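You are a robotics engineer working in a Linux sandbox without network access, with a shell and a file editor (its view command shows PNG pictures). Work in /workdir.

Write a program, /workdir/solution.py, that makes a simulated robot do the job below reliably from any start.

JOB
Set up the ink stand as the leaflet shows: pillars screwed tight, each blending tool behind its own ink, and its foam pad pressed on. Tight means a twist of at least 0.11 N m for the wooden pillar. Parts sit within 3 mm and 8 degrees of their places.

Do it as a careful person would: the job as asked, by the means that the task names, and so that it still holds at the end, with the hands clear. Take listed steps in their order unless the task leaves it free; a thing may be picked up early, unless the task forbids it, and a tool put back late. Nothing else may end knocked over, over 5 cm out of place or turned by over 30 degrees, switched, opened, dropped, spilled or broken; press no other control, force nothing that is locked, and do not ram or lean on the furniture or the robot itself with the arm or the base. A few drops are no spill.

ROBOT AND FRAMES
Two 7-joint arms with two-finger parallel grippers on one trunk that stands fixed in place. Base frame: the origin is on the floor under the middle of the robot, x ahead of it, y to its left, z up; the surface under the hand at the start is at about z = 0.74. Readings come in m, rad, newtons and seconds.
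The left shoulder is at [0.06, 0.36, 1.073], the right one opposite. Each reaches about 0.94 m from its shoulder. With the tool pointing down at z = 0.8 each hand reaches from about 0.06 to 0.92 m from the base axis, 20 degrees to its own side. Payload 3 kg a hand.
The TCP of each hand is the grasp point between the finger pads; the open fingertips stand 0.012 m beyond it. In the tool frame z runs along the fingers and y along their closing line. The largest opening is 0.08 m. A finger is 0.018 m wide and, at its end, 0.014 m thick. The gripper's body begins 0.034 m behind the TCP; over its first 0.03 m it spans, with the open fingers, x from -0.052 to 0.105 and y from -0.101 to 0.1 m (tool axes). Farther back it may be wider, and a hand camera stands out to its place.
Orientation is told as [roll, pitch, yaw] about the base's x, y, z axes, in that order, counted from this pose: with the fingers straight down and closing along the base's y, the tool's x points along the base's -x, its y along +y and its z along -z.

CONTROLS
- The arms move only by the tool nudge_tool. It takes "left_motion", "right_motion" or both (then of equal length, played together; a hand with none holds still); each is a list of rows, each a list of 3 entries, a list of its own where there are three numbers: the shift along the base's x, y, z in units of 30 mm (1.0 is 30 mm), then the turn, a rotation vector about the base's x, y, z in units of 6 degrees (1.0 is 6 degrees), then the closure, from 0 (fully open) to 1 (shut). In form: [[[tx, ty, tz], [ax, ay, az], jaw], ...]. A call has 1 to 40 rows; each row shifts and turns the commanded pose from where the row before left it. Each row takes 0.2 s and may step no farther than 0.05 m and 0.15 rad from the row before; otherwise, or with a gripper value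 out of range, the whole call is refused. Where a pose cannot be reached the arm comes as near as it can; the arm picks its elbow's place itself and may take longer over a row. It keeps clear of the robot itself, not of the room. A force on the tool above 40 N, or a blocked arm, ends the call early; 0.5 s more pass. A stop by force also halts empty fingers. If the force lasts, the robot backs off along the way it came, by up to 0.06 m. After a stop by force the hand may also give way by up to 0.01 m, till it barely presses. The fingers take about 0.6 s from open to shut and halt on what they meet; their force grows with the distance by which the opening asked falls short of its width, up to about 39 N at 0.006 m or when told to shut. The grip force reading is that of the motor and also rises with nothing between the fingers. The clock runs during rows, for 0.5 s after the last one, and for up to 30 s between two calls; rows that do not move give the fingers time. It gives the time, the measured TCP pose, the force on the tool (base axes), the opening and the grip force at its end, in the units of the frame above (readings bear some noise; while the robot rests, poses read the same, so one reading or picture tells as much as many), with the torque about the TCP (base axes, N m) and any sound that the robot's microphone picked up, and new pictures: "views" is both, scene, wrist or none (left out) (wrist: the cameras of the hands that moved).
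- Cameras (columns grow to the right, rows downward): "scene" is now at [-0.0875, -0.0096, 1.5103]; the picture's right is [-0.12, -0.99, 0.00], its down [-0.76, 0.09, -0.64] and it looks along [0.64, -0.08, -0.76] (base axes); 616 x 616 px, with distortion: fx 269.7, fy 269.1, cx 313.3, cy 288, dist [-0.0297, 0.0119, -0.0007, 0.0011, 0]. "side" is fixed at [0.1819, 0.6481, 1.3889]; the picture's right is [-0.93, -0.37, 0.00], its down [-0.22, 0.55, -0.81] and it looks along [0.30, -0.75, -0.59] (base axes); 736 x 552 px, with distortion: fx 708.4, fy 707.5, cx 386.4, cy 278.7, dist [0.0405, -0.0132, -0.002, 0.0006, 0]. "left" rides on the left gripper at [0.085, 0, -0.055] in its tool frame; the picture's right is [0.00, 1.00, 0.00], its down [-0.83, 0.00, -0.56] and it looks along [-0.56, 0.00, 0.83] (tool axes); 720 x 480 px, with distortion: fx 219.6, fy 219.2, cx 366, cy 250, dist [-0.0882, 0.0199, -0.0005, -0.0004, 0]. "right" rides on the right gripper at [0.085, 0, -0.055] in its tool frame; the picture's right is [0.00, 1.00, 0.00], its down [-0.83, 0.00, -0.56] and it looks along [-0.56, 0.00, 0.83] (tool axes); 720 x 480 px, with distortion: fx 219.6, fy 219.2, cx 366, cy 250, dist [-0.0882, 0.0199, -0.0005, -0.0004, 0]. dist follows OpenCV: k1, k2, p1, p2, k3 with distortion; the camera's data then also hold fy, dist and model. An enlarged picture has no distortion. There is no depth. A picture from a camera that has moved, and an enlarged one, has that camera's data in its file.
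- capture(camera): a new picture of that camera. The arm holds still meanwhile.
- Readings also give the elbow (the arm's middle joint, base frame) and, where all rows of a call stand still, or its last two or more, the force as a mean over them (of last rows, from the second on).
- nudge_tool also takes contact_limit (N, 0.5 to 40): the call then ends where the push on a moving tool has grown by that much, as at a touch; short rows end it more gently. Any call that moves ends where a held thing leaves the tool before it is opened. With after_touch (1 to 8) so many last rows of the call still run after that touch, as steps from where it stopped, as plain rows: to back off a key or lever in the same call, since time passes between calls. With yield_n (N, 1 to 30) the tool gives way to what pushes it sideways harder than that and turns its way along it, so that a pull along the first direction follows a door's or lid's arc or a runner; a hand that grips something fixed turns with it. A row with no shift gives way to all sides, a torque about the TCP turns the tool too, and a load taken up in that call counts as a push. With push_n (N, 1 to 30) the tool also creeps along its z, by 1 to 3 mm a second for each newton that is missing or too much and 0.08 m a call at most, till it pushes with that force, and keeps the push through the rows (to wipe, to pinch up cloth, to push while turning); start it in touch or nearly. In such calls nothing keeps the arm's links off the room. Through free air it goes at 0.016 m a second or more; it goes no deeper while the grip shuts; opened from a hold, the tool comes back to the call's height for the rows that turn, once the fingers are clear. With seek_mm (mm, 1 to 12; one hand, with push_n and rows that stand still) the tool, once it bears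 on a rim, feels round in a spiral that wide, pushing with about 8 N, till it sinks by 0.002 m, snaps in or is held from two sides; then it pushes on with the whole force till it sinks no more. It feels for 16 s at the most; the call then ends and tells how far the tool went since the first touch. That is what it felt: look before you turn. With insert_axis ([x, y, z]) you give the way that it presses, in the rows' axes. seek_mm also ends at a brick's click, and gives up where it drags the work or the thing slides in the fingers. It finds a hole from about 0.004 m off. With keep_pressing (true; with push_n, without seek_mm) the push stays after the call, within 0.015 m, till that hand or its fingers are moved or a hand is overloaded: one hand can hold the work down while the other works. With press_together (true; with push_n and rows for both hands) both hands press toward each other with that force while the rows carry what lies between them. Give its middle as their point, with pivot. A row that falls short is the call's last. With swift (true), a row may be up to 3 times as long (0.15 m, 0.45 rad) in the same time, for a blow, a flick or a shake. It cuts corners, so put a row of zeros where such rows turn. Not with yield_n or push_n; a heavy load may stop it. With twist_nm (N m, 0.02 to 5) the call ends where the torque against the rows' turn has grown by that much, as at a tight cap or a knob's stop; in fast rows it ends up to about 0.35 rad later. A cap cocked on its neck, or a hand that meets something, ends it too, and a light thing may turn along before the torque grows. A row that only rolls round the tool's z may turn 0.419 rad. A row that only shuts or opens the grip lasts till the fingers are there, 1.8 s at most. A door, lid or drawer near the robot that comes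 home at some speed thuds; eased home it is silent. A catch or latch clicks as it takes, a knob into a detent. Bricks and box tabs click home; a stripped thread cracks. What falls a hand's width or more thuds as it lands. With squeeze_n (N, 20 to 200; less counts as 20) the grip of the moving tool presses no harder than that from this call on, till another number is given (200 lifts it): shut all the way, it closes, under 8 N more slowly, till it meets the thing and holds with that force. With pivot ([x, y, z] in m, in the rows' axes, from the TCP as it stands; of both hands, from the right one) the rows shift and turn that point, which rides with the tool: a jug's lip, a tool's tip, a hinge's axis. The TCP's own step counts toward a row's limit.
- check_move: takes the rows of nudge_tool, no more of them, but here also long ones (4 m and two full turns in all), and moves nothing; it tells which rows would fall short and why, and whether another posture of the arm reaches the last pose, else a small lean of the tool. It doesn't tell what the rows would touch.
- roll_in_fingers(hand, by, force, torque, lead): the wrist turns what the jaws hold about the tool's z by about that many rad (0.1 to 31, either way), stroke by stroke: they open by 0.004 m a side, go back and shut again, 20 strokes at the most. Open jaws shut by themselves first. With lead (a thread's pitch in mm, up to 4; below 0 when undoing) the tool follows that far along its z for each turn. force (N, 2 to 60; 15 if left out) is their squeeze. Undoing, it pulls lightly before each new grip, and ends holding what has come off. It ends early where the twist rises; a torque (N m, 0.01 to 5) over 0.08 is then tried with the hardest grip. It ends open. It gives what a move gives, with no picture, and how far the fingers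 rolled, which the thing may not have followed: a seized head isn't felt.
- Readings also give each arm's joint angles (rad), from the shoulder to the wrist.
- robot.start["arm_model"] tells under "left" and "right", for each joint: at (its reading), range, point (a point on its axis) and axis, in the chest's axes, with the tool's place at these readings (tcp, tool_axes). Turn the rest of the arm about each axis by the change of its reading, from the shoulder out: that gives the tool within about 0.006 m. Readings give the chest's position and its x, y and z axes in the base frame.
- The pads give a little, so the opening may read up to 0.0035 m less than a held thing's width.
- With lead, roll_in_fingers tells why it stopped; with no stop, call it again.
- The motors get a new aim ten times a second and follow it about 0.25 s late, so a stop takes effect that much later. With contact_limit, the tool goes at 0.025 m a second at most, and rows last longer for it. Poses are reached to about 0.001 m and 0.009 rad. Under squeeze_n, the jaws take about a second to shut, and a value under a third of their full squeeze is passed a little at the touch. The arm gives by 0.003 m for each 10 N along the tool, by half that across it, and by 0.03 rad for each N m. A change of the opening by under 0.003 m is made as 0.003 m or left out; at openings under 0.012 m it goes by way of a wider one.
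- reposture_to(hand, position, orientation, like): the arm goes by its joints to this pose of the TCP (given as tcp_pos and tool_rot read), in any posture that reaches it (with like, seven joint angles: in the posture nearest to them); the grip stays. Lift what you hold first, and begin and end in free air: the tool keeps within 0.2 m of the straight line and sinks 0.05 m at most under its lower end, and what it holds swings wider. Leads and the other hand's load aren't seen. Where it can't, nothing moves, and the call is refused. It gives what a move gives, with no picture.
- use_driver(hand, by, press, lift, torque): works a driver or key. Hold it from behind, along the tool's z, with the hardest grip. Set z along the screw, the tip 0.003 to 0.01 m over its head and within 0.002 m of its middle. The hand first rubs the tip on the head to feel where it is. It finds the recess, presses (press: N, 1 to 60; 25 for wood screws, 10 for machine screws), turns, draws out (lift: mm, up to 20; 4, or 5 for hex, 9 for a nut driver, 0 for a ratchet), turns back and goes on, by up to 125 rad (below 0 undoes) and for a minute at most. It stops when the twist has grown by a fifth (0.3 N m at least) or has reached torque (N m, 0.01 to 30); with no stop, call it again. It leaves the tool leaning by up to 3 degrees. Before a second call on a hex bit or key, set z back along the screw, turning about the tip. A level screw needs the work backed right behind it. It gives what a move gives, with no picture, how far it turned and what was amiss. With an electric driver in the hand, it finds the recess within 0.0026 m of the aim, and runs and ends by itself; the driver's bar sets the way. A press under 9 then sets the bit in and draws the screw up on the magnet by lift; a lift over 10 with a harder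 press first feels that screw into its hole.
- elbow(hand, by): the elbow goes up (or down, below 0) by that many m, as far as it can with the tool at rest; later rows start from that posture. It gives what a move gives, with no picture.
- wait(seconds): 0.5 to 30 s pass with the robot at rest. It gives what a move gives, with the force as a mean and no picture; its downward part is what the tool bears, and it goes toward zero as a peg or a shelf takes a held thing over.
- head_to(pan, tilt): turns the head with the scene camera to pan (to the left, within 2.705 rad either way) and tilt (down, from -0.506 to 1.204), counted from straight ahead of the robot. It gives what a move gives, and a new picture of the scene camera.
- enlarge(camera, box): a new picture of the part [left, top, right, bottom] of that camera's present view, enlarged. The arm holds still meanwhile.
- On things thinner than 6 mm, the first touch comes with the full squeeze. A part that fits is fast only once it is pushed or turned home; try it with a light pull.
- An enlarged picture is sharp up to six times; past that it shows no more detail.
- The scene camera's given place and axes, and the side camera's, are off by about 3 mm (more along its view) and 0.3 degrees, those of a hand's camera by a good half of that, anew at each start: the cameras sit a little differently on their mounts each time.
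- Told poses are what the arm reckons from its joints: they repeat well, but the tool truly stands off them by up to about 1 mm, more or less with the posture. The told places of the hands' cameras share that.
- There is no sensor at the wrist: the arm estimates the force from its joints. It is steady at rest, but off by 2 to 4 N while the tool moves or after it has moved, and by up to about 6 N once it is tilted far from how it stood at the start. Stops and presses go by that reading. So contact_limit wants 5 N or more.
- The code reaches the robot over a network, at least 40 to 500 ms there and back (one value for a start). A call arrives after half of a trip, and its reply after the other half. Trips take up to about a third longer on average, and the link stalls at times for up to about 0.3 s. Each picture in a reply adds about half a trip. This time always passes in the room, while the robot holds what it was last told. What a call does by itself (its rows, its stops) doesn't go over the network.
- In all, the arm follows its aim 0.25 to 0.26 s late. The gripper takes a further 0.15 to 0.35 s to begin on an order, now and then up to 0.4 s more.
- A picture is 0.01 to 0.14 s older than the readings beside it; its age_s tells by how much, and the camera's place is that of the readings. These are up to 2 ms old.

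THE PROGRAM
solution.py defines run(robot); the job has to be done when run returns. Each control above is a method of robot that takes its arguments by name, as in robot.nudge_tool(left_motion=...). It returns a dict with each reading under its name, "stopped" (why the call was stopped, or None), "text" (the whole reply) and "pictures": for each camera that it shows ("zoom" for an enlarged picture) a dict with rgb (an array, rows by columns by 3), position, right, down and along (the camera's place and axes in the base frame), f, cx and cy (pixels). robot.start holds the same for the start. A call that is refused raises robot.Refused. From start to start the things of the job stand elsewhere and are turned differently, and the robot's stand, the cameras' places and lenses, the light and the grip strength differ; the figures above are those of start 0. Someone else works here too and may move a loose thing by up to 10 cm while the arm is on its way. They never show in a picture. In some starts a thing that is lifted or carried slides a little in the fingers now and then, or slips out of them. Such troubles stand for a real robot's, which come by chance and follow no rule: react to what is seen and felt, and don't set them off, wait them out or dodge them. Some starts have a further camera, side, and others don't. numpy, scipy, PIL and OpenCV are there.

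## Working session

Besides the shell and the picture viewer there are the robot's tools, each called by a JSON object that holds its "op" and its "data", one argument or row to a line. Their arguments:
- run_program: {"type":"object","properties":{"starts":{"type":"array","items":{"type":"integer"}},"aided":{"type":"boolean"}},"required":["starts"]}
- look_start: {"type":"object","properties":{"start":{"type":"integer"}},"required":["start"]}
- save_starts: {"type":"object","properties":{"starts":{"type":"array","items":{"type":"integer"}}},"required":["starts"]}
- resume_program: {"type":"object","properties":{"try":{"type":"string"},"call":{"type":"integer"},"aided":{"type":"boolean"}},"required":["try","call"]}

Start 0 reads:
time: 0.0
left_tcp_pos: [0.5597, 0.131, 1.0716]
left_tool_rot: [0.0, 0.0, 0.0]
left_contact_force: [0.0, 0.0, 0.0]
left_wrist_torque: [0.0, 0.0, 0.0]
left_opening: 0.08
left_finger_force: 0.1
left_joint angles: [0.325, 0.007, 0.106, 2.059, -0.002, 1.077, 0.431]
left_elbow: [0.137, 0.325, 1.3879]
right_tcp_pos: [0.5022, -0.2714, 1.0324]
right_tool_rot: [0.0, 0.0, 0.002]
right_contact_force: [0.0, 0.0, 0.0]
right_wrist_torque: [0.0, 0.0, 0.0]
right_opening: 0.08
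right_finger_force: 0.0
right_joint angles: [0.096, -0.244, 0.099, 2.445, 0.03, 0.939, 0.173]
right_elbow: [0.063, -0.352, 1.3989]
chest position: [-0.0001, -0.0001, 1.0729]
chest axes: [[1.0, 0.0004, 0.0], [-0.0004, 1.0, 0.0], [0.0, 0.0, 1.0]]
head pan, tilt: [-0.124, 0.871]
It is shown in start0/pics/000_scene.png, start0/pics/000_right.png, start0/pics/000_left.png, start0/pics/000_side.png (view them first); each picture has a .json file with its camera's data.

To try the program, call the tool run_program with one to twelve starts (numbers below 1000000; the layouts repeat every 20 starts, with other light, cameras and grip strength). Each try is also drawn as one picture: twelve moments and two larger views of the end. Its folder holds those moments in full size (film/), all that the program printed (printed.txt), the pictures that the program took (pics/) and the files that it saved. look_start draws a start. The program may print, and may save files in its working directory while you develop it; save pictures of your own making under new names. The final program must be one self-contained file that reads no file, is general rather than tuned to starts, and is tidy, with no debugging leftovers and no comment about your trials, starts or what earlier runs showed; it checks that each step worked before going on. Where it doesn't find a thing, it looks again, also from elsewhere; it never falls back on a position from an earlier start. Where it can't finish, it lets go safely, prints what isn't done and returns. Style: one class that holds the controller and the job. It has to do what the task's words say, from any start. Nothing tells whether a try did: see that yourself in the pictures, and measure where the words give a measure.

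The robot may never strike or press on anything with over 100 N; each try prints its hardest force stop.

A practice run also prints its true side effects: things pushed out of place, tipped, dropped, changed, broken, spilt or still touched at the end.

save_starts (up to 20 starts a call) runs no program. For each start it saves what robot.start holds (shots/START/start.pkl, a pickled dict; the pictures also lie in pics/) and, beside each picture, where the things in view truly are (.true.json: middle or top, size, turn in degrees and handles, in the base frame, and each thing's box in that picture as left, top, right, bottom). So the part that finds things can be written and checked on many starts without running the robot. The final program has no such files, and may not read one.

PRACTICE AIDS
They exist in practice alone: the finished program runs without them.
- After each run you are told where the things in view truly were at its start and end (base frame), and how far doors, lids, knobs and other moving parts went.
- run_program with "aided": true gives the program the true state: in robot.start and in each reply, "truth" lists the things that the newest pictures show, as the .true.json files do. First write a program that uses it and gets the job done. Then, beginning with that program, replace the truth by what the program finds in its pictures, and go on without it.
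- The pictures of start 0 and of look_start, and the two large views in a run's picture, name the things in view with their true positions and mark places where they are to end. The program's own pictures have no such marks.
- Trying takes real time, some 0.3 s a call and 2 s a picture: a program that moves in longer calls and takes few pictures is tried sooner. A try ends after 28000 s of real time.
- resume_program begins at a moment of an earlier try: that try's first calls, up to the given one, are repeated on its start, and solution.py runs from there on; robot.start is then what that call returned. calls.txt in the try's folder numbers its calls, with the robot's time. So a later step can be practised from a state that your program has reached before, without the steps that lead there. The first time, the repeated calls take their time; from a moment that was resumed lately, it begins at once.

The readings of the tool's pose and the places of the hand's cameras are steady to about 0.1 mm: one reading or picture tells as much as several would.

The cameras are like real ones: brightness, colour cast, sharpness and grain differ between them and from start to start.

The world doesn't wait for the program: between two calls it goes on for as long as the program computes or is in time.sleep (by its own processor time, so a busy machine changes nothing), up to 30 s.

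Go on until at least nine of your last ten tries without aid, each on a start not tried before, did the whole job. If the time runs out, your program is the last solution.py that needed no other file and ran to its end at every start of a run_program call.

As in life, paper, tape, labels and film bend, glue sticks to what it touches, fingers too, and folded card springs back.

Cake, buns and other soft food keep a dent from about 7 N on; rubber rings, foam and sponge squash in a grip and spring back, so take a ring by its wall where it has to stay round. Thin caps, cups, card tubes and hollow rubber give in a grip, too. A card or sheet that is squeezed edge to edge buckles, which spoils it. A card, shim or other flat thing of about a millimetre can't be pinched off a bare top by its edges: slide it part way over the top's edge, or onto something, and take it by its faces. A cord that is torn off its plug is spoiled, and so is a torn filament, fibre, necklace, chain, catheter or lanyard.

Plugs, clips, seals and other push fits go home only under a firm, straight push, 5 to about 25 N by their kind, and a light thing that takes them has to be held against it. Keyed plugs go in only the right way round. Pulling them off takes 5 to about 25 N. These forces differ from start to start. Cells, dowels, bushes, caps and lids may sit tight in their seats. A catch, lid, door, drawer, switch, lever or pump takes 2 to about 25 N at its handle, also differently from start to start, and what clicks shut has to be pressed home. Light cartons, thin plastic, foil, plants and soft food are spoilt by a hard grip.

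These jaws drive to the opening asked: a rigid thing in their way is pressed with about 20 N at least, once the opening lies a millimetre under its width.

```bash
cd /workdir; ls -laR . | head -50; cat start0/pics/*.json; nproc; free -g; python3 -c "import cv2, scipy, numpy; print(cv2.__version__, scipy.__version__, numpy.__version__)"
```

```text
.:
total 16
drwxr-xr-x  4 agent agent 4096 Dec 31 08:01 .
drwxr-xr-x 22 root  root  4096 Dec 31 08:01 ..
drwxr-xr-x  2 agent agent 4096 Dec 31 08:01 pics
drwxr-xr-x  3 agent agent 4096 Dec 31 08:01 start0

./pics:
total 8
drwxr-xr-x 2 agent agent 4096 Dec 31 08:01 .
drwxr-xr-x 4 agent agent 4096 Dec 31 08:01 ..

./start0:
total 12
drwxr-xr-x 3 agent agent 4096 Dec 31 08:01 .
drwxr-xr-x 4 agent agent 4096 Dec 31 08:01 ..
drwxr-xr-x 2 agent agent 4096 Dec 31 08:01 pics

./start0/pics:
total 2056
drwxr-xr-x 2 agent agent   4096 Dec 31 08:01 .
drwxr-xr-x 3 agent agent   4096 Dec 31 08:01 ..
-rw-r--r-- 1 agent agent    273 Jan  1  1970 000_left.json
-rw-r--r-- 1 agent agent 469990 Jan  1  1970 000_left.png
-rw-r--r-- 1 agent agent    275 Jan  1  1970 000_right.json
-rw-r--r-- 1 agent agent 466656 Jan  1  1970 000_right.png
-rw-r--r-- 1 agent agent    280 Jan  1  1970 000_scene.json
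-rw-r--r-- 1 agent agent 477595 Jan  1  1970 000_scene.png
-rw-r--r-- 1 agent agent    274 Jan  1  1970 000_side.json
-rw-r--r-- 1 agent agent 659712 Jan  1  1970 000_side.png
{"position": [0.4738, 0.132, 1.1259], "right": [-0.0003, 1.0, -0.0002], "down": [0.8273, 0.0004, 0.5619], "along": [0.5619, -0.0, -0.8273], "f": 219.6, "cx": 366.0, "cy": 250.0, "fy": 219.2, "dist": [-0.0882, 0.0199, -0.0005, -0.0004, 0], "model": "radial", "age_s": 0.015}{"position": [0.4167, -0.2716, 1.0875], "right": [-0.0013, 1.0, -0.0004], "down": [0.8271, 0.0013, 0.562], "along": [0.562, 0.0005, -0.8271], "f": 219.6, "cx": 366.0, "cy": 250.0, "fy": 219.2, "dist": [-0.0882, 0.0199, -0.0005, -0.0004, 0], "model": "radial", "age_s": 0.026}{"position": [-0.0875, -0.0096, 1.5103], "right": [-0.1236, -0.9923, 0.0], "down": [-0.7586, 0.0945, -0.6447], "along": [0.6398, -0.0797, -0.7644], "f": 269.7, "cx": 313.3, "cy": 288.0, "fy": 269.1, "dist": [-0.0297, 0.0119, -0.0007, 0.0011, 0], "model": "radial", "age_s": 0.032}{"position": [0.1819, 0.6481, 1.3889], "right": [-0.93, -0.3676, 0.0], "down": [-0.2172, 0.5497, -0.8066], "along": [0.2965, -0.7502, -0.591], "f": 708.4, "cx": 386.4, "cy": 278.7, "fy": 707.5, "dist": [0.0405, -0.0132, -0.002, 0.0006, 0], "model": "radial", "age_s": 0.067}2
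               total        used        free      shared  buff/cache   available
Mem:               3           0           3           0           0           3
Swap:              0           0           0
4.12.0 1.16.1 2.3.5
```

View /workdir/start0/pics/000_scene.png

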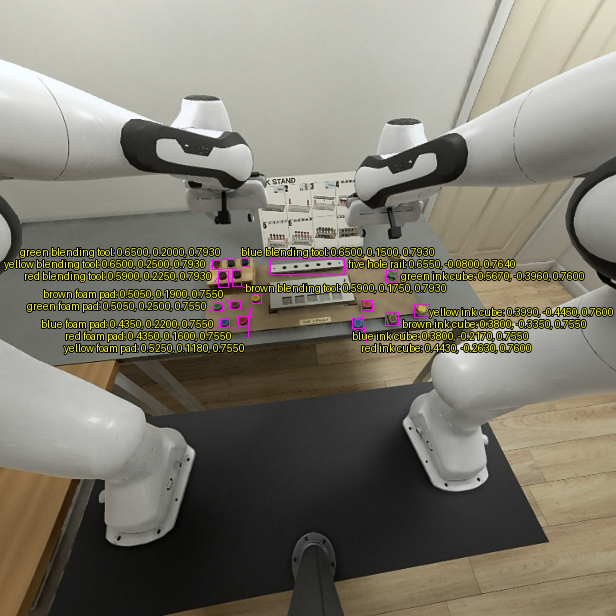

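View /workdir/start0/pics/000_right.png

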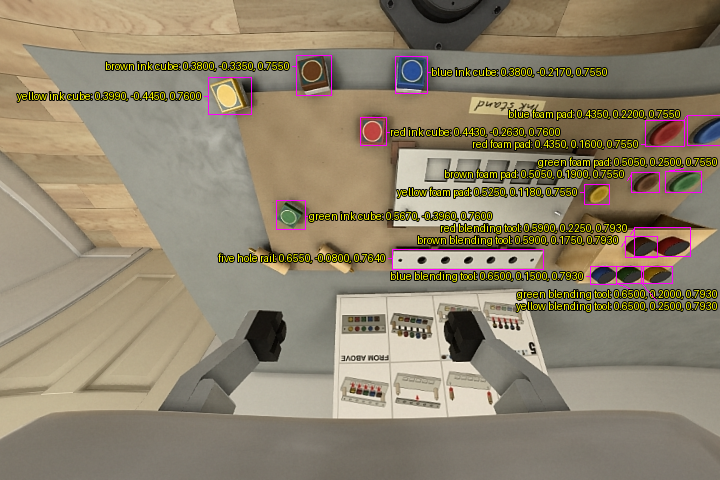

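View /workdir/start0/pics/000_left.png

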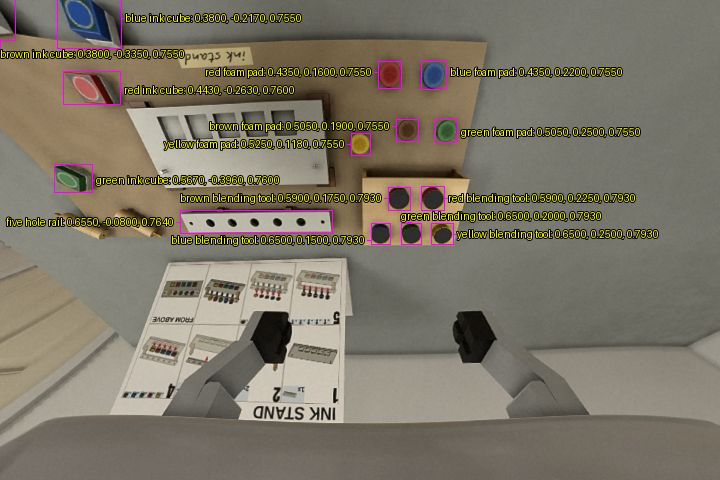

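View /workdir/start0/pics/000_side.png

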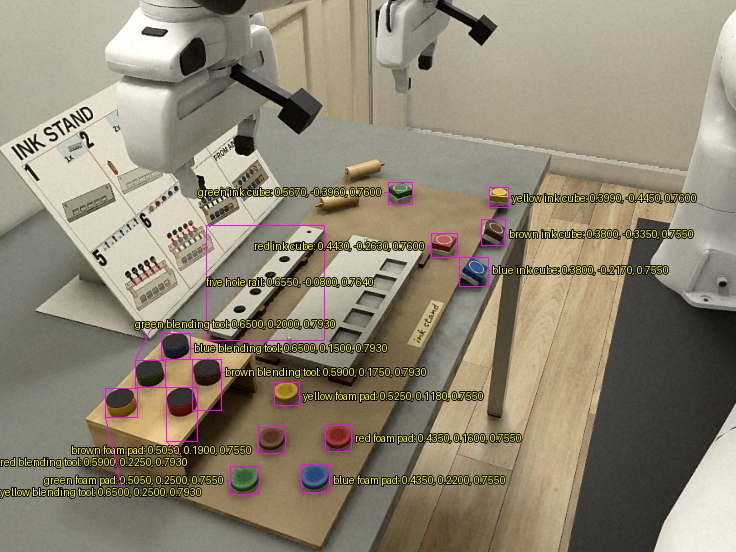

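{"op": "save_starts", "data": {
  "starts": [0,1,2,3,4,5,6,7,8,9,10,11,12,13,14,15,16,17,18,19]
}}

```text
shots/0: start.pkl, pics/000_scene.true.json, pics/000_right.true.json, pics/000_left.true.json, pics/000_side.true.json
shots/1: start.pkl, pics/000_scene.true.json, pics/000_right.true.json, pics/000_left.true.json, pics/000_side.true.json
shots/2: start.pkl, pics/000_scene.true.json, pics/000_right.true.json, pics/000_left.true.json, pics/000_side.true.json
shots/3: start.pkl, pics/000_scene.true.json, pics/000_right.true.json, pics/000_left.true.json, pics/000_side.true.json
shots/4: start.pkl, pics/000_scene.true.json, pics/000_right.true.json, pics/000_left.true.json, pics/000_side.true.json
shots/5: start.pkl, pics/000_scene.true.json, pics/000_right.true.json, pics/000_left.true.json, pics/000_side.true.json
shots/6: start.pkl, pics/000_scene.true.json, pics/000_right.true.json, pics/000_left.true.json, pics/000_side.true.json
shots/7: start.pkl, pics/000_scene.true.json, pics/000_right.true.json, pics/000_left.true.json, pics/000_side.true.json
shots/8: start.pkl, pics/000_scene.true.json, pics/000_right.true.json, pics/000_left.true.json, pics/000_side.true.json
shots/9: start.pkl, pics/000_scene.true.json, pics/000_right.true.json, pics/000_left.true.json, pics/000_side.true.json
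shots/10: start.pkl, pics/000_scene.true.json, pics/000_right.true.json, pics/000_left.true.json, pics/000_side.true.json
shots/11: start.pkl, pics/000_scene.true.json, pics/000_right.true.json, pics/000_left.true.json, pics/000_side.true.json
shots/12: start.pkl, pics/000_scene.true.json, pics/000_right.true.json, pics/000_left.true.json, pics/000_side.true.json
shots/13: start.pkl, pics/000_scene.true.json, pics/000_right.true.json, pics/000_left.true.json, pics/000_side.true.json
shots/14: start.pkl, pics/000_scene.true.json, pics/000_right.true.json, pics/000_left.true.json, pics/000_side.true.json
shots/15: start.pkl, pics/000_scene.true.json, pics/000_right.true.json, pics/000_left.true.json, pics/000_side.true.json
shots/16: start.pkl, pics/000_scene.true.json, pics/000_right.true.json, pics/000_left.true.json, pics/000_side.true.json
shots/17: start.pkl, pics/000_scene.true.json, pics/000_right.true.json, pics/000_left.true.json, pics/000_side.true.json
shots/18: start.pkl, pics/000_scene.true.json, pics/000_right.true.json, pics/000_left.true.json, pics/000_side.true.json
shots/19: start.pkl, pics/000_scene.true.json, pics/000_right.true.json, pics/000_left.true.json, pics/000_side.true.json
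```

```bash
cd /workdir; ls shots/0 shots/0/pics; cat shots/0/pics/000_scene.true.json; python3 -c "
import pickle
s=pickle.load(open('shots/0/start.pkl','rb'))
for k,v in s.items():
    if k=='pictures':
        for c,p in v.items(): print(c,{a:(b if a!='rgb' else b.shape) for a,b in p.items()})
    else: print(k,repr(v))
"
```

```text
shots/0:
pics
start.pkl

shots/0/pics:
000_left.json
000_left.png
000_left.true.json
000_right.json
000_right.png
000_right.true.json
000_scene.json
000_scene.png
000_scene.true.json
000_side.json
000_side.png
000_side.true.json
{"time_s": 0.0, "things": [{"name": "five hole rail", "centre": [0.655, -0.08, 0.764], "size": [0.284, 0.04, 0.008], "yaw": -90.0, "tilt": 0, "foot_top_z": [0.76, 0.768], "box": [270, 259, 344, 274]}, {"name": "brown ink cube", "centre": [0.38, -0.335, 0.755], "size": [0.032, 0.032, 0.02], "yaw": -170.0, "tilt": 25, "foot_top_z": [0.739, 0.771], "box": [385, 312, 398, 325]}, {"name": "brown blending tool", "centre": [0.59, 0.175, 0.793], "size": [0.03, 0.03, 0.067], "yaw": -90.0, "tilt": 0, "foot_top_z": [0.76, 0.827], "box": [232, 270, 241, 286]}, {"name": "brown foam pad", "centre": [0.505, 0.19, 0.755], "size": [0.03, 0.03, 0.011], "yaw": -90.0, "tilt": 0, "foot_top_z": [0.75, 0.761], "box": [230, 301, 240, 309]}, {"name": "blue ink cube", "centre": [0.38, -0.217, 0.755], "size": [0.032, 0.032, 0.02], "yaw": -93.0, "tilt": 22, "foot_top_z": [0.74, 0.77], "box": [352, 318, 363, 328]}, {"name": "blue blending tool", "centre": [0.65, 0.15, 0.793], "size": [0.03, 0.03, 0.067], "yaw": -90.0, "tilt": 0, "foot_top_z": [0.76, 0.827], "box": [241, 258, 249, 266]}, {"name": "blue foam pad", "centre": [0.435, 0.22, 0.755], "size": [0.03, 0.03, 0.011], "yaw": -90.0, "tilt": 0, "foot_top_z": [0.75, 0.761], "box": [220, 319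, 229, 327]}, {"name": "green ink cube", "centre": [0.567, -0.396, 0.76], "size": [0.032, 0.032, 0.02], "yaw": -127.0, "tilt": 0, "foot_top_z": [0.75, 0.77], "box": [386, 270, 397, 282]}, {"name": "green blending tool", "centre": [0.65, 0.2, 0.793], "size": [0.03, 0.03, 0.067], "yaw": -90.0, "tilt": 0, "foot_top_z": [0.76, 0.827], "box": [227, 259, 235, 268]}, {"name": "green foam pad", "centre": [0.505, 0.25, 0.755], "size": [0.03, 0.03, 0.011], "yaw": -90.0, "tilt": 0, "foot_top_z": [0.75, 0.761], "box": [213, 303, 222, 311]}, {"name": "red ink cube", "centre": [0.443, -0.263, 0.76], "size": [0.032, 0.032, 0.02], "yaw": -93.0, "tilt": 0, "foot_top_z": [0.75, 0.77], "box": [361, 300, 372, 311]}, {"name": "red blending tool", "centre": [0.59, 0.225, 0.793], "size": [0.03, 0.03, 0.067], "yaw": -90.0, "tilt": 0, "foot_top_z": [0.76, 0.827], "box": [218, 271, 228, 287]}, {"name": "red foam pad", "centre": [0.435, 0.16, 0.755], "size": [0.03, 0.03, 0.011], "yaw": -90.0, "tilt": 0, "foot_top_z": [0.75, 0.761], "box": [238, 316, 248, 326]}, {"name": "yellow ink cube", "centre": [0.399, -0.445, 0.76], "size": [0.032, 0.032, 0.02], "yaw": -79.0, "tilt": 0, "foot_top_z": [0.75, 0.77], "box": [414, 304, 429, 317]}, {"name": "yellow blending tool", "centre": [0.65, 0.25, 0.793], "size": [0.03, 0.03, 0.067], "yaw": -90.0, "tilt": 0, "foot_top_z": [0.76, 0.827], "box": [212, 260, 221, 269]}, {"name": "yellow foam pad", "centre": [0.525, 0.118, 0.755], "size": [0.03, 0.03, 0.011], "yaw": 101.0, "tilt": 0, "foot_top_z": [0.75, 0.761], "box": [251, 294, 261, 303]}]}stopped None
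text 'time: 0.0\nleft_tcp_pos: [0.5597, 0.131, 1.0716]\nleft_tool_rot: [0.0, 0.0, 0.0]\nleft_contact_force: [0.0, 0.0, 0.0]\nleft_wrist_torque: [0.0, 0.0, 0.0]\nleft_opening: 0.08\nleft_finger_force: 0.1\nleft_joint angles: [0.325, 0.007, 0.106, 2.059, -0.002, 1.077, 0.431]\nleft_elbow: [0.137, 0.325, 1.3879]\nright_tcp_pos: [0.5022, -0.2714, 1.0324]\nright_tool_rot: [0.0, 0.0, 0.002]\nright_contact_force: [0.0, 0.0, 0.0]\nright_wrist_torque: [0.0, 0.0, 0.0]\nright_opening: 0.08\nright_finger_force: 0.0\nright_joint angles: [0.096, -0.244, 0.099, 2.445, 0.03, 0.939, 0.173]\nright_elbow: [0.063, -0.352, 1.3989]\nchest position: [-0.0001, -0.0001, 1.0729]\nchest axes: [[1.0, 0.0004, 0.0], [-0.0004, 1.0, 0.0], [0.0, 0.0, 1.0]]\nhead pan, tilt: [-0.124, 0.871]'
time 0.0
left_tcp_pos [0.5597, 0.131, 1.0716]
left_tool_rot [0.0, 0.0, 0.0]
left_contact_force [0.0, 0.0, 0.0]
left_wrist_torque [0.0, 0.0, 0.0]
left_opening 0.08
left_finger_force 0.1
left_joint angles [0.325, 0.007, 0.106, 2.059, -0.002, 1.077, 0.431]
left_elbow [0.137, 0.325, 1.3879]
right_tcp_pos [0.5022, -0.2714, 1.0324]
right_tool_rot [0.0, 0.0, 0.002]
right_contact_force [0.0, 0.0, 0.0]
right_wrist_torque [0.0, 0.0, 0.0]
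right_opening 0.08
right_finger_force 0.0
right_joint angles [0.096, -0.244, 0.099, 2.445, 0.03, 0.939, 0.173]
right_elbow [0.063, -0.352, 1.3989]
chest position [-0.0001, -0.0001, 1.0729]
chest axes [[1.0, 0.0004, 0.0], [-0.0004, 1.0, 0.0], [0.0, 0.0, 1.0]]
head pan, tilt [-0.124, 0.871]
scene {'position': array([-0.0875, -0.0096,  1.5103]), 'right': array([-0.1236, -0.9923,  0.    ]), 'down': array([-0.7586,  0.0945, -0.6447]), 'along': array([ 0.6398, -0.0797, -0.7644]), 'f': 269.7, 'cx': 313.3, 'cy': 288.0, 'fy': 269.1, 'dist': array([-0.0297,  0.0119, -0.0007,  0.0011,  0.    ]), 'model': 'radial', 'age_s': 0.032, 'rgb': (616, 616, 3)}
right {'position': array([ 0.4167, -0.2716,  1.0875]), 'right': array([-1.3e-03,  1.0e+00, -4.0e-04]), 'down': array([0.8271, 0.0013, 0.562 ]), 'along': array([ 5.620e-01,  5.000e-04, -8.271e-01]), 'f': 219.6, 'cx': 366.0, 'cy': 250.0, 'fy': 219.2, 'dist': array([-0.0882,  0.0199, -0.0005, -0.0004,  0.    ]), 'model': 'radial', 'age_s': 0.026, 'rgb': (480, 720, 3)}
left {'position': array([0.4738, 0.132 , 1.1259]), 'right': array([-3.e-04,  1.e+00, -2.e-04]), 'down': array([8.273e-01, 4.000e-04, 5.619e-01]), 'along': array([ 0.5619, -0.    , -0.8273]), 'f': 219.6, 'cx': 366.0, 'cy': 250.0, 'fy': 219.2, 'dist': array([-0.0882,  0.0199, -0.0005, -0.0004,  0.    ]), 'model': 'radial', 'age_s': 0.015, 'rgb': (480, 720, 3)}
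side {'position': array([0.1819, 0.6481, 1.3889]), 'right': array([-0.93  , -0.3676,  0.    ]), 'down': array([-0.2172,  0.5497, -0.8066]), 'along': array([ 0.2965, -0.7502, -0.591 ]), 'f': 708.4, 'cx': 386.4, 'cy': 278.7, 'fy': 707.5, 'dist': array([ 0.0405, -0.0132, -0.002 ,  0.0006,  0.    ]), 'model': 'radial', 'age_s': 0.067, 'rgb': (552, 736, 3)}
arm_model {'left': {'at': [0.32446, 0.00698, 0.10577, 2.05862, -0.00087, 1.076, 0.43057], 'range': [[-2.86234, 2.86234], [-1.72788, 1.72788], [-2.86234, 2.86234], [0.10472, 3.03687], [-2.86234, 2.86234], [-0.57596, 3.12414], [-3.64774, 2.07694]], 'point': [[0.06, 0.36, 0.0], [0.06, 0.36, 0.0], [0.0621, 0.3593, 0.316], [0.1371, 0.3249, 0.3154], [0.4798, 0.1675, 0.2057], [0.4798, 0.1675, 0.2057], [0.5597, 0.1307, 0.0986]], 'axis': [[0.0, 0.0, -1.0], [0.3188, 0.9478, 0.0], [-0.0066, 0.0022, -1.0], [0.4172, 0.9088, -0.0007], [-0.7996, 0.3675, 0.4749], [0.4176, 0.9086, 0.0001], [0.0001, -0.0001, 1.0]], 'slides': [False, False, False, False, False, False, False], 'tcp': [0.5597, 0.1308, -0.0014], 'tool_axes': [[-1.0, 0.0002, 0.0001], [0.0002, 1.0, 0.0001], [-0.0001, 0.0001, -1.0]]}, 'right': {'at': [0.09547, -0.244, 0.09948, 2.44503, 0.0295, 0.93951, 0.17366], 'range': [[-2.86234, 2.86234], [-1.72788, 1.72788], [-2.86234, 2.86234], [0.10472, 3.03687], [-2.86234, 2.86234], [-0.57596, 3.12414], [-3.64774, 2.07694]], 'point': [[0.06, -0.36, 0.0], [0.06, -0.36, 0.0], [-0.016, -0.3673, 0.3066], [0.0625, -0.3515, 0.3265], [0.4153, -0.2869, 0.1665], [0.4153, -0.2869, 0.1665], [0.502, -0.2716, 0.0595]], 'axis': [[0.0, 0.0, 1.0], [-0.0953, 0.9955, 0.0], [-0.2405, -0.023, 0.9704], [-0.1907, 0.9814, -0.024], [0.7951, 0.1401, -0.5901], [-0.1736, 0.9848, -0.0001], [0.0002, -0.0001, -1.0]], 'slides': [False, False, False, False, False, False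, False], 'tcp': [0.5021, -0.2716, -0.0405], 'tool_axes': [[-1.0, -0.0009, -0.0002], [-0.0009, 1.0, -0.0001], [0.0002, -0.0001, -1.0]]}}
```

```bash
cd /workdir; python3 -c "
import json,pickle,glob
for i in range(20):
    T={}
    for f in glob.glob(f'shots/{i}/pics/*.true.json'):
        for t in json.load(open(f))['things']: T[t['name']]=t
    s=pickle.load(open(f'shots/{i}/start.pkl','rb'))
    print('==',i,list(s['pictures']),s['left_tcp_pos'],s['right_tcp_pos'],s['head pan, tilt'],s['chest position'])
    if i<6:
      for n in sorted(T): t=T[n]; print('  ',n,t['centre'],t['size'],t['yaw'],t['tilt'],t['foot_top_z'])
    else:
      t=T.get('five hole rail'); print(t, len(T), sorted(set(n.split()[0] for n in T)))
"
python3 -c "
from PIL import Image
for k in range(5):
    W=Image.new('RGB',(736*2,552*2))
    for j in range(4):
        W.paste(Image.open(f'shots/{k*4+j}/pics/000_side.png').resize((736,552)),((j%2)*736,(j//2)*552))
    W.save(f'pics/side{k}.png')
"
```

```text
== 0 ['scene', 'right', 'left', 'side'] [0.5597, 0.131, 1.0716] [0.5022, -0.2714, 1.0324] [-0.124, 0.871] [-0.0001, -0.0001, 1.0729]
   blue blending tool [0.65, 0.15, 0.793] [0.03, 0.03, 0.067] -90.0 0 [0.76, 0.827]
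   blue foam pad [0.435, 0.22, 0.755] [0.03, 0.03, 0.011] -90.0 0 [0.75, 0.761]
   blue ink cube [0.38, -0.217, 0.755] [0.032, 0.032, 0.02] -93.0 22 [0.74, 0.77]
   brown blending tool [0.59, 0.175, 0.793] [0.03, 0.03, 0.067] -90.0 0 [0.76, 0.827]
   brown foam pad [0.505, 0.19, 0.755] [0.03, 0.03, 0.011] -90.0 0 [0.75, 0.761]
   brown ink cube [0.38, -0.335, 0.755] [0.032, 0.032, 0.02] -170.0 25 [0.739, 0.771]
   five hole rail [0.655, -0.08, 0.764] [0.284, 0.04, 0.008] -90.0 0 [0.76, 0.768]
   green blending tool [0.65, 0.2, 0.793] [0.03, 0.03, 0.067] -90.0 0 [0.76, 0.827]
   green foam pad [0.505, 0.25, 0.755] [0.03, 0.03, 0.011] -90.0 0 [0.75, 0.761]
   green ink cube [0.567, -0.396, 0.76] [0.032, 0.032, 0.02] -127.0 0 [0.75, 0.77]
   red blending tool [0.59, 0.225, 0.793] [0.03, 0.03, 0.067] -90.0 0 [0.76, 0.827]
   red foam pad [0.435, 0.16, 0.755] [0.03, 0.03, 0.011] -90.0 0 [0.75, 0.761]
   red ink cube [0.443, -0.263, 0.76] [0.032, 0.032, 0.02] -93.0 0 [0.75, 0.77]
   yellow blending tool [0.65, 0.25, 0.793] [0.03, 0.03, 0.067] -90.0 0 [0.76, 0.827]
   yellow foam pad [0.525, 0.118, 0.755] [0.03, 0.03, 0.011] 101.0 0 [0.75, 0.761]
   yellow ink cube [0.399, -0.445, 0.76] [0.032, 0.032, 0.02] -79.0 0 [0.75, 0.77]
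== 1 ['scene', 'right', 'left', 'side'] [0.5397, 0.2704, 1.0748] [0.5006, -0.1918, 1.0196] [-0.007, 0.88] [0.0001, -0.0001, 1.073]
   blue blending tool [0.65, 0.2, 0.793] [0.03, 0.03, 0.067] -90.0 0 [0.76, 0.827]
   blue foam pad [0.435, 0.27, 0.755] [0.03, 0.03, 0.011] -90.0 0 [0.75, 0.761]
   blue ink cube [0.552, -0.304, 0.76] [0.032, 0.032, 0.02] 82.0 0 [0.75, 0.77]
   brown blending tool [0.59, 0.225, 0.793] [0.03, 0.03, 0.067] -90.0 0 [0.76, 0.827]
   brown foam pad [0.505, 0.24, 0.755] [0.03, 0.03, 0.011] -90.0 0 [0.75, 0.761]
   brown ink cube [0.422, -0.095, 0.76] [0.032, 0.032, 0.02] 153.0 0 [0.75, 0.77]
   five hole rail [0.655, -0.03, 0.764] [0.284, 0.04, 0.008] -90.0 0 [0.76, 0.768]
   green blending tool [0.65, 0.25, 0.793] [0.03, 0.03, 0.067] -90.0 0 [0.76, 0.827]
   green foam pad [0.505, 0.3, 0.755] [0.03, 0.03, 0.011] -90.0 0 [0.75, 0.761]
   green ink cube [0.574, -0.36, 0.76] [0.032, 0.032, 0.02] 72.0 0 [0.75, 0.77]
   red blending tool [0.59, 0.275, 0.793] [0.03, 0.03, 0.067] -90.0 0 [0.76, 0.827]
   red foam pad [0.435, 0.21, 0.755] [0.03, 0.03, 0.011] -90.0 0 [0.75, 0.761]
   red ink cube [0.383, -0.329, 0.756] [0.032, 0.032, 0.02] -60.0 20 [0.739, 0.773]
   yellow blending tool [0.65, 0.3, 0.793] [0.03, 0.03, 0.067] -90.0 0 [0.76, 0.827]
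   yellow foam pad [0.505, 0.18, 0.755] [0.03, 0.03, 0.011] -90.0 0 [0.75, 0.761]
   yellow ink cube [0.628, -0.278, 0.76] [0.032, 0.032, 0.02] 105.0 0 [0.75, 0.77]
== 2 ['scene', 'right', 'left', 'side'] [0.6075, 0.3115, 0.9995] [0.6301, -0.2097, 1.0877] [0.138, 0.96] [0.0, 0.0001, 1.073]
   blue blending tool [0.7, 0.25, 0.793] [0.03, 0.03, 0.067] -90.0 0 [0.76, 0.827]
   blue foam pad [0.485, 0.32, 0.755] [0.03, 0.03, 0.011] -90.0 0 [0.75, 0.761]
   blue ink cube [0.466, -0.159, 0.76] [0.032, 0.032, 0.02] -51.0 0 [0.75, 0.77]
   brown blending tool [0.64, 0.275, 0.793] [0.03, 0.03, 0.067] -90.0 0 [0.76, 0.827]
   brown foam pad [0.555, 0.29, 0.755] [0.03, 0.03, 0.011] -90.0 0 [0.75, 0.761]
   brown ink cube [0.584, -0.163, 0.76] [0.032, 0.032, 0.02] 100.0 0 [0.75, 0.77]
   five hole rail [0.705, 0.02, 0.764] [0.284, 0.04, 0.008] -90.0 0 [0.76, 0.768]
   green blending tool [0.7, 0.3, 0.793] [0.03, 0.03, 0.067] -90.0 0 [0.76, 0.827]
   green foam pad [0.555, 0.35, 0.755] [0.03, 0.03, 0.011] -90.0 0 [0.75, 0.761]
   green ink cube [0.432, -0.259, 0.755] [0.032, 0.032, 0.02] -2.0 24 [0.74, 0.771]
   red blending tool [0.64, 0.325, 0.793] [0.03, 0.03, 0.067] -90.0 0 [0.76, 0.827]
   red foam pad [0.485, 0.26, 0.755] [0.03, 0.03, 0.011] -90.0 0 [0.75, 0.761]
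   red ink cube [0.543, -0.25, 0.76] [0.032, 0.032, 0.02] -77.0 0 [0.75, 0.77]
   yellow blending tool [0.7, 0.35, 0.793] [0.03, 0.03, 0.067] -90.0 0 [0.76, 0.827]
   yellow foam pad [0.548, 0.224, 0.755] [0.03, 0.03, 0.011] -166.0 0 [0.75, 0.761]
   yellow ink cube [0.667, -0.162, 0.76] [0.032, 0.032, 0.02] -90.0 0 [0.75, 0.77]
== 3 ['scene', 'right', 'left', 'side'] [0.5775, 0.2885, 1.0201] [0.5768, -0.1282, 0.9961] [-0.014, 0.827] [-0.0001, -0.0001, 1.0728]
   blue blending tool [0.65, 0.25, 0.793] [0.03, 0.03, 0.067] -90.0 0 [0.76, 0.827]
   blue foam pad [0.435, 0.32, 0.755] [0.03, 0.03, 0.011] -90.0 0 [0.75, 0.761]
   blue ink cube [0.381, 0.006, 0.755] [0.032, 0.032, 0.02] -84.0 25 [0.739, 0.771]
   brown blending tool [0.59, 0.275, 0.793] [0.03, 0.03, 0.067] -90.0 0 [0.76, 0.827]
   brown foam pad [0.505, 0.29, 0.755] [0.03, 0.03, 0.011] -90.0 0 [0.75, 0.761]
   brown ink cube [0.409, 0.081, 0.76] [0.032, 0.032, 0.02] 151.0 0 [0.75, 0.77]
   five hole rail [0.655, 0.02, 0.764] [0.284, 0.04, 0.008] -90.0 0 [0.76, 0.768]
   green blending tool [0.65, 0.3, 0.793] [0.03, 0.03, 0.067] -90.0 0 [0.76, 0.827]
   green foam pad [0.514, 0.359, 0.755] [0.03, 0.03, 0.011] 73.0 0 [0.75, 0.761]
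   green ink cube [0.384, -0.145, 0.757] [0.032, 0.032, 0.02] 52.0 21 [0.739, 0.774]
   red blending tool [0.59, 0.325, 0.793] [0.03, 0.03, 0.067] -90.0 0 [0.76, 0.827]
   red foam pad [0.426, 0.272, 0.755] [0.03, 0.03, 0.011] -15.0 0 [0.75, 0.761]
   red ink cube [0.676, -0.341, 0.76] [0.032, 0.032, 0.02] 54.0 0 [0.75, 0.77]
   yellow blending tool [0.65, 0.35, 0.793] [0.03, 0.03, 0.067] -90.0 0 [0.76, 0.827]
   yellow foam pad [0.505, 0.23, 0.755] [0.03, 0.03, 0.011] -90.0 0 [0.75, 0.761]
   yellow ink cube [0.558, -0.319, 0.76] [0.032, 0.032, 0.02] -147.0 0 [0.75, 0.77]
== 4 ['scene', 'right', 'left', 'side'] [0.5947, 0.329, 1.0633] [0.5085, -0.1567, 1.0325] [-0.134, 0.949] [0.0, -0.0001, 1.073]
   blue blending tool [0.55, 0.25, 0.793] [0.03, 0.03, 0.067] -90.0 0 [0.76, 0.827]
   blue foam pad [0.335, 0.32, 0.755] [0.03, 0.03, 0.011] -90.0 0 [0.75, 0.761]
   blue ink cube [0.361, -0.223, 0.76] [0.032, 0.032, 0.02] -88.0 0 [0.75, 0.77]
   brown blending tool [0.49, 0.275, 0.793] [0.03, 0.03, 0.067] -90.0 0 [0.76, 0.827]
   brown foam pad [0.389, 0.28, 0.755] [0.03, 0.03, 0.011] 163.0 0 [0.75, 0.761]
   brown ink cube [0.283, 0.023, 0.755] [0.032, 0.032, 0.02] 93.0 26 [0.739, 0.772]
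   five hole rail [0.555, 0.02, 0.764] [0.284, 0.04, 0.008] -90.0 0 [0.76, 0.768]
   green blending tool [0.55, 0.3, 0.793] [0.03, 0.03, 0.067] -90.0 0 [0.76, 0.827]
   green foam pad [0.405, 0.35, 0.755] [0.03, 0.03, 0.011] -90.0 0 [0.75, 0.761]
   green ink cube [0.486, -0.343, 0.76] [0.032, 0.032, 0.02] 112.0 0 [0.75, 0.77]
   red blending tool [0.49, 0.325, 0.793] [0.03, 0.03, 0.067] -90.0 0 [0.76, 0.827]
   red foam pad [0.335, 0.26, 0.755] [0.03, 0.03, 0.011] -90.0 0 [0.75, 0.761]
   red ink cube [0.579, -0.265, 0.76] [0.032, 0.032, 0.02] 79.0 0 [0.75, 0.77]
   yellow blending tool [0.55, 0.35, 0.793] [0.03, 0.03, 0.067] -90.0 0 [0.76, 0.827]
   yellow foam pad [0.405, 0.23, 0.755] [0.03, 0.03, 0.011] -90.0 0 [0.75, 0.761]
   yellow ink cube [0.496, -0.241, 0.76] [0.032, 0.032, 0.02] 177.0 0 [0.75, 0.77]
== 5 ['scene', 'right', 'left', 'side'] [0.5754, 0.1669, 1.0211] [0.4817, -0.2737, 1.0845] [-0.239, 0.759] [0.0001, 0.0002, 1.073]
   blue blending tool [0.7, 0.15, 0.793] [0.03, 0.03, 0.067] -90.0 0 [0.76, 0.827]
   blue foam pad [0.485, 0.22, 0.755] [0.03, 0.03, 0.011] -90.0 0 [0.75, 0.761]
   blue ink cube [0.638, -0.459, 0.757] [0.032, 0.032, 0.02] 52.0 22 [0.739, 0.775]
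   brown blending tool [0.64, 0.175, 0.793] [0.03, 0.03, 0.067] -90.0 0 [0.76, 0.827]
   brown foam pad [0.555, 0.19, 0.755] [0.03, 0.03, 0.011] -90.0 0 [0.75, 0.761]
   brown ink cube [0.56, -0.423, 0.76] [0.032, 0.032, 0.02] -173.0 0 [0.75, 0.77]
   five hole rail [0.705, -0.08, 0.764] [0.284, 0.04, 0.008] -90.0 0 [0.76, 0.768]
   green blending tool [0.7, 0.2, 0.793] [0.03, 0.03, 0.067] -90.0 0 [0.76, 0.827]
   green foam pad [0.539, 0.247, 0.755] [0.03, 0.03, 0.011] -76.0 0 [0.75, 0.761]
   green ink cube [0.477, -0.189, 0.76] [0.032, 0.032, 0.02] -15.0 0 [0.75, 0.77]
   red blending tool [0.64, 0.225, 0.793] [0.03, 0.03, 0.067] -90.0 0 [0.76, 0.827]
   red foam pad [0.485, 0.16, 0.755] [0.03, 0.03, 0.011] -90.0 0 [0.75, 0.761]
   red ink cube [0.66, -0.356, 0.76] [0.032, 0.032, 0.02] 117.0 0 [0.75, 0.77]
   yellow blending tool [0.7, 0.25, 0.793] [0.03, 0.03, 0.067] -90.0 0 [0.76, 0.827]
   yellow foam pad [0.555, 0.13, 0.755] [0.03, 0.03, 0.011] -90.0 0 [0.75, 0.761]
   yellow ink cube [0.491, -0.441, 0.76] [0.032, 0.032, 0.02] -71.0 0 [0.75, 0.77]
== 6 ['scene', 'right', 'left', 'side'] [0.4817, 0.0544, 0.9936] [0.5387, -0.3655, 1.0201] [-0.213, 0.792] [0.0001, -0.0, 1.0728]
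{'name': 'five hole rail', 'centre': [0.605, -0.08, 0.764], 'size': [0.284, 0.04, 0.008], 'yaw': -90.0, 'tilt': 0, 'foot_top_z': [0.76, 0.768], 'box': [197, 244, 372, 268]} 16 ['blue', 'brown', 'five', 'green', 'red', 'yellow']
== 7 ['scene', 'right', 'left', 'side'] [0.5269, 0.1965, 0.9995] [0.5647, -0.2378, 1.0677] [-0.195, 0.942] [0.0, 0.0, 1.073]
{'name': 'five hole rail', 'centre': [0.555, -0.08, 0.764], 'size': [0.284, 0.04, 0.008], 'yaw': -90.0, 'tilt': 0, 'foot_top_z': [0.76, 0.768], 'box': [79, 185, 275, 216]} 16 ['blue', 'brown', 'five', 'green', 'red', 'yellow']
== 8 ['scene', 'right', 'left', 'side'] [0.5466, 0.1774, 1.0038] [0.6034, -0.2299, 1.0918] [-0.127, 0.918] [0.0001, 0.0, 1.073]
{'name': 'five hole rail', 'centre': [0.555, -0.03, 0.764], 'size': [0.284, 0.04, 0.008], 'yaw': -90.0, 'tilt': 0, 'foot_top_z': [0.76, 0.768], 'box': [120, 172, 321, 205]} 16 ['blue', 'brown', 'five', 'green', 'red', 'yellow']
== 9 ['scene', 'right', 'left', 'side'] [0.5415, 0.3373, 1.079] [0.6379, -0.1069, 1.044] [0.028, 0.899] [0.0, 0.0002, 1.073]
{'name': 'five hole rail', 'centre': [0.655, 0.02, 0.764], 'size': [0.284, 0.04, 0.008], 'yaw': -90.0, 'tilt': 0, 'foot_top_z': [0.76, 0.768], 'box': [136, 215, 278, 237]} 16 ['blue', 'brown', 'five', 'green', 'red', 'yellow']
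== 10 ['scene', 'right', 'left', 'side'] [0.5956, 0.2, 1.0943] [0.4749, -0.2053, 1.0349] [-0.099, 0.689] [0.0, 0.0, 1.0732]
{'name': 'five hole rail', 'centre': [0.705, -0.03, 0.764], 'size': [0.284, 0.04, 0.008], 'yaw': -90.0, 'tilt': 0, 'foot_top_z': [0.76, 0.768], 'box': [181, 211, 323, 233]} 16 ['blue', 'brown', 'five', 'green', 'red', 'yellow']
== 11 ['scene', 'right', 'left', 'side'] [0.481, 0.2862, 1.0569] [0.5301, -0.238, 1.0073] [-0.066, 0.874] [0.0001, 0.0001, 1.0728]
{'name': 'five hole rail', 'centre': [0.655, -0.03, 0.764], 'size': [0.284, 0.04, 0.008], 'yaw': -90.0, 'tilt': 0, 'foot_top_z': [0.76, 0.768], 'box': [145, 250, 282, 269]} 16 ['blue', 'brown', 'five', 'green', 'red', 'yellow']
== 12 ['scene', 'right', 'left', 'side'] [0.6093, 0.1908, 1.0041] [0.5356, -0.3112, 1.054] [-0.098, 0.874] [-0.0, 0.0001, 1.073]
{'name': 'five hole rail', 'centre': [0.655, -0.08, 0.764], 'size': [0.284, 0.04, 0.008], 'yaw': -90.0, 'tilt': 0, 'foot_top_z': [0.76, 0.768], 'box': [101, 196, 284, 226]} 16 ['blue', 'brown', 'five', 'green', 'red', 'yellow']
== 13 ['scene', 'right', 'left', 'side'] [0.5257, 0.204, 1.082] [0.5451, -0.2054, 1.0612] [-0.093, 1.094] [0.0, 0.0, 1.0731]
{'name': 'five hole rail', 'centre': [0.555, -0.03, 0.764], 'size': [0.284, 0.04, 0.008], 'yaw': -90.0, 'tilt': 0, 'foot_top_z': [0.76, 0.768], 'box': [153, 171, 314, 199]} 16 ['blue', 'brown', 'five', 'green', 'red', 'yellow']
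== 14 ['scene', 'right', 'left', 'side'] [0.4856, 0.2551, 1.0421] [0.6602, -0.1332, 0.9957] [-0.023, 0.84] [0.0, 0.0, 1.073]
{'name': 'five hole rail', 'centre': [0.705, 0.07, 0.764], 'size': [0.284, 0.04, 0.008], 'yaw': -90.0, 'tilt': 0, 'foot_top_z': [0.76, 0.768], 'box': [208, 272, 346, 290]} 16 ['blue', 'brown', 'five', 'green', 'red', 'yellow']
== 15 ['scene', 'right', 'left', 'side'] [0.4887, 0.1718, 1.0278] [0.4594, -0.2505, 1.0742] [0.129, 0.958] [0.0001, 0.0001, 1.073]
{'name': 'five hole rail', 'centre': [0.555, 0.02, 0.764], 'size': [0.284, 0.04, 0.008], 'yaw': -90.0, 'tilt': 0, 'foot_top_z': [0.76, 0.768], 'box': [183, 205, 360, 231]} 16 ['blue', 'brown', 'five', 'green', 'red', 'yellow']
== 16 ['scene', 'right', 'left', 'side'] [0.5044, 0.187, 1.0165] [0.5712, -0.2675, 1.0861] [-0.082, 1.065] [0.0, -0.0002, 1.0728]
{'name': 'five hole rail', 'centre': [0.555, -0.08, 0.764], 'size': [0.284, 0.04, 0.008], 'yaw': -90.0, 'tilt': 0, 'foot_top_z': [0.76, 0.768], 'box': [107, 195, 287, 225]} 16 ['blue', 'brown', 'five', 'green', 'red', 'yellow']
== 17 ['scene', 'right', 'left', 'side'] [0.6249, 0.2669, 1.0917] [0.5052, -0.2427, 1.0185] [-0.098, 1.012] [0.0, -0.0001, 1.0729]
{'name': 'five hole rail', 'centre': [0.705, -0.03, 0.764], 'size': [0.284, 0.04, 0.008], 'yaw': -90.0, 'tilt': 0, 'foot_top_z': [0.76, 0.768], 'box': [141, 197, 287, 220]} 16 ['blue', 'brown', 'five', 'green', 'red', 'yellow']
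== 18 ['scene', 'right', 'left', 'side'] [0.5624, 0.1027, 1.0737] [0.5632, -0.3933, 1.0811] [-0.119, 1.073] [-0.0002, 0.0, 1.073]
{'name': 'five hole rail', 'centre': [0.555, -0.08, 0.764], 'size': [0.284, 0.04, 0.008], 'yaw': -90.0, 'tilt': 0, 'foot_top_z': [0.76, 0.768], 'box': [166, 149, 341, 180]} 16 ['blue', 'brown', 'five', 'green', 'red', 'yellow']
== 19 ['scene', 'right', 'left', 'side'] [0.5307, 0.1877, 0.9986] [0.5331, -0.3095, 1.0318] [-0.126, 0.916] [-0.0002, -0.0, 1.0729]
{'name': 'five hole rail', 'centre': [0.555, -0.03, 0.764], 'size': [0.284, 0.04, 0.008], 'yaw': -90.0, 'tilt': 0, 'foot_top_z': [0.76, 0.768], 'box': [116, 184, 314, 217]} 16 ['blue', 'brown', 'five', 'green', 'red', 'yellow']
```

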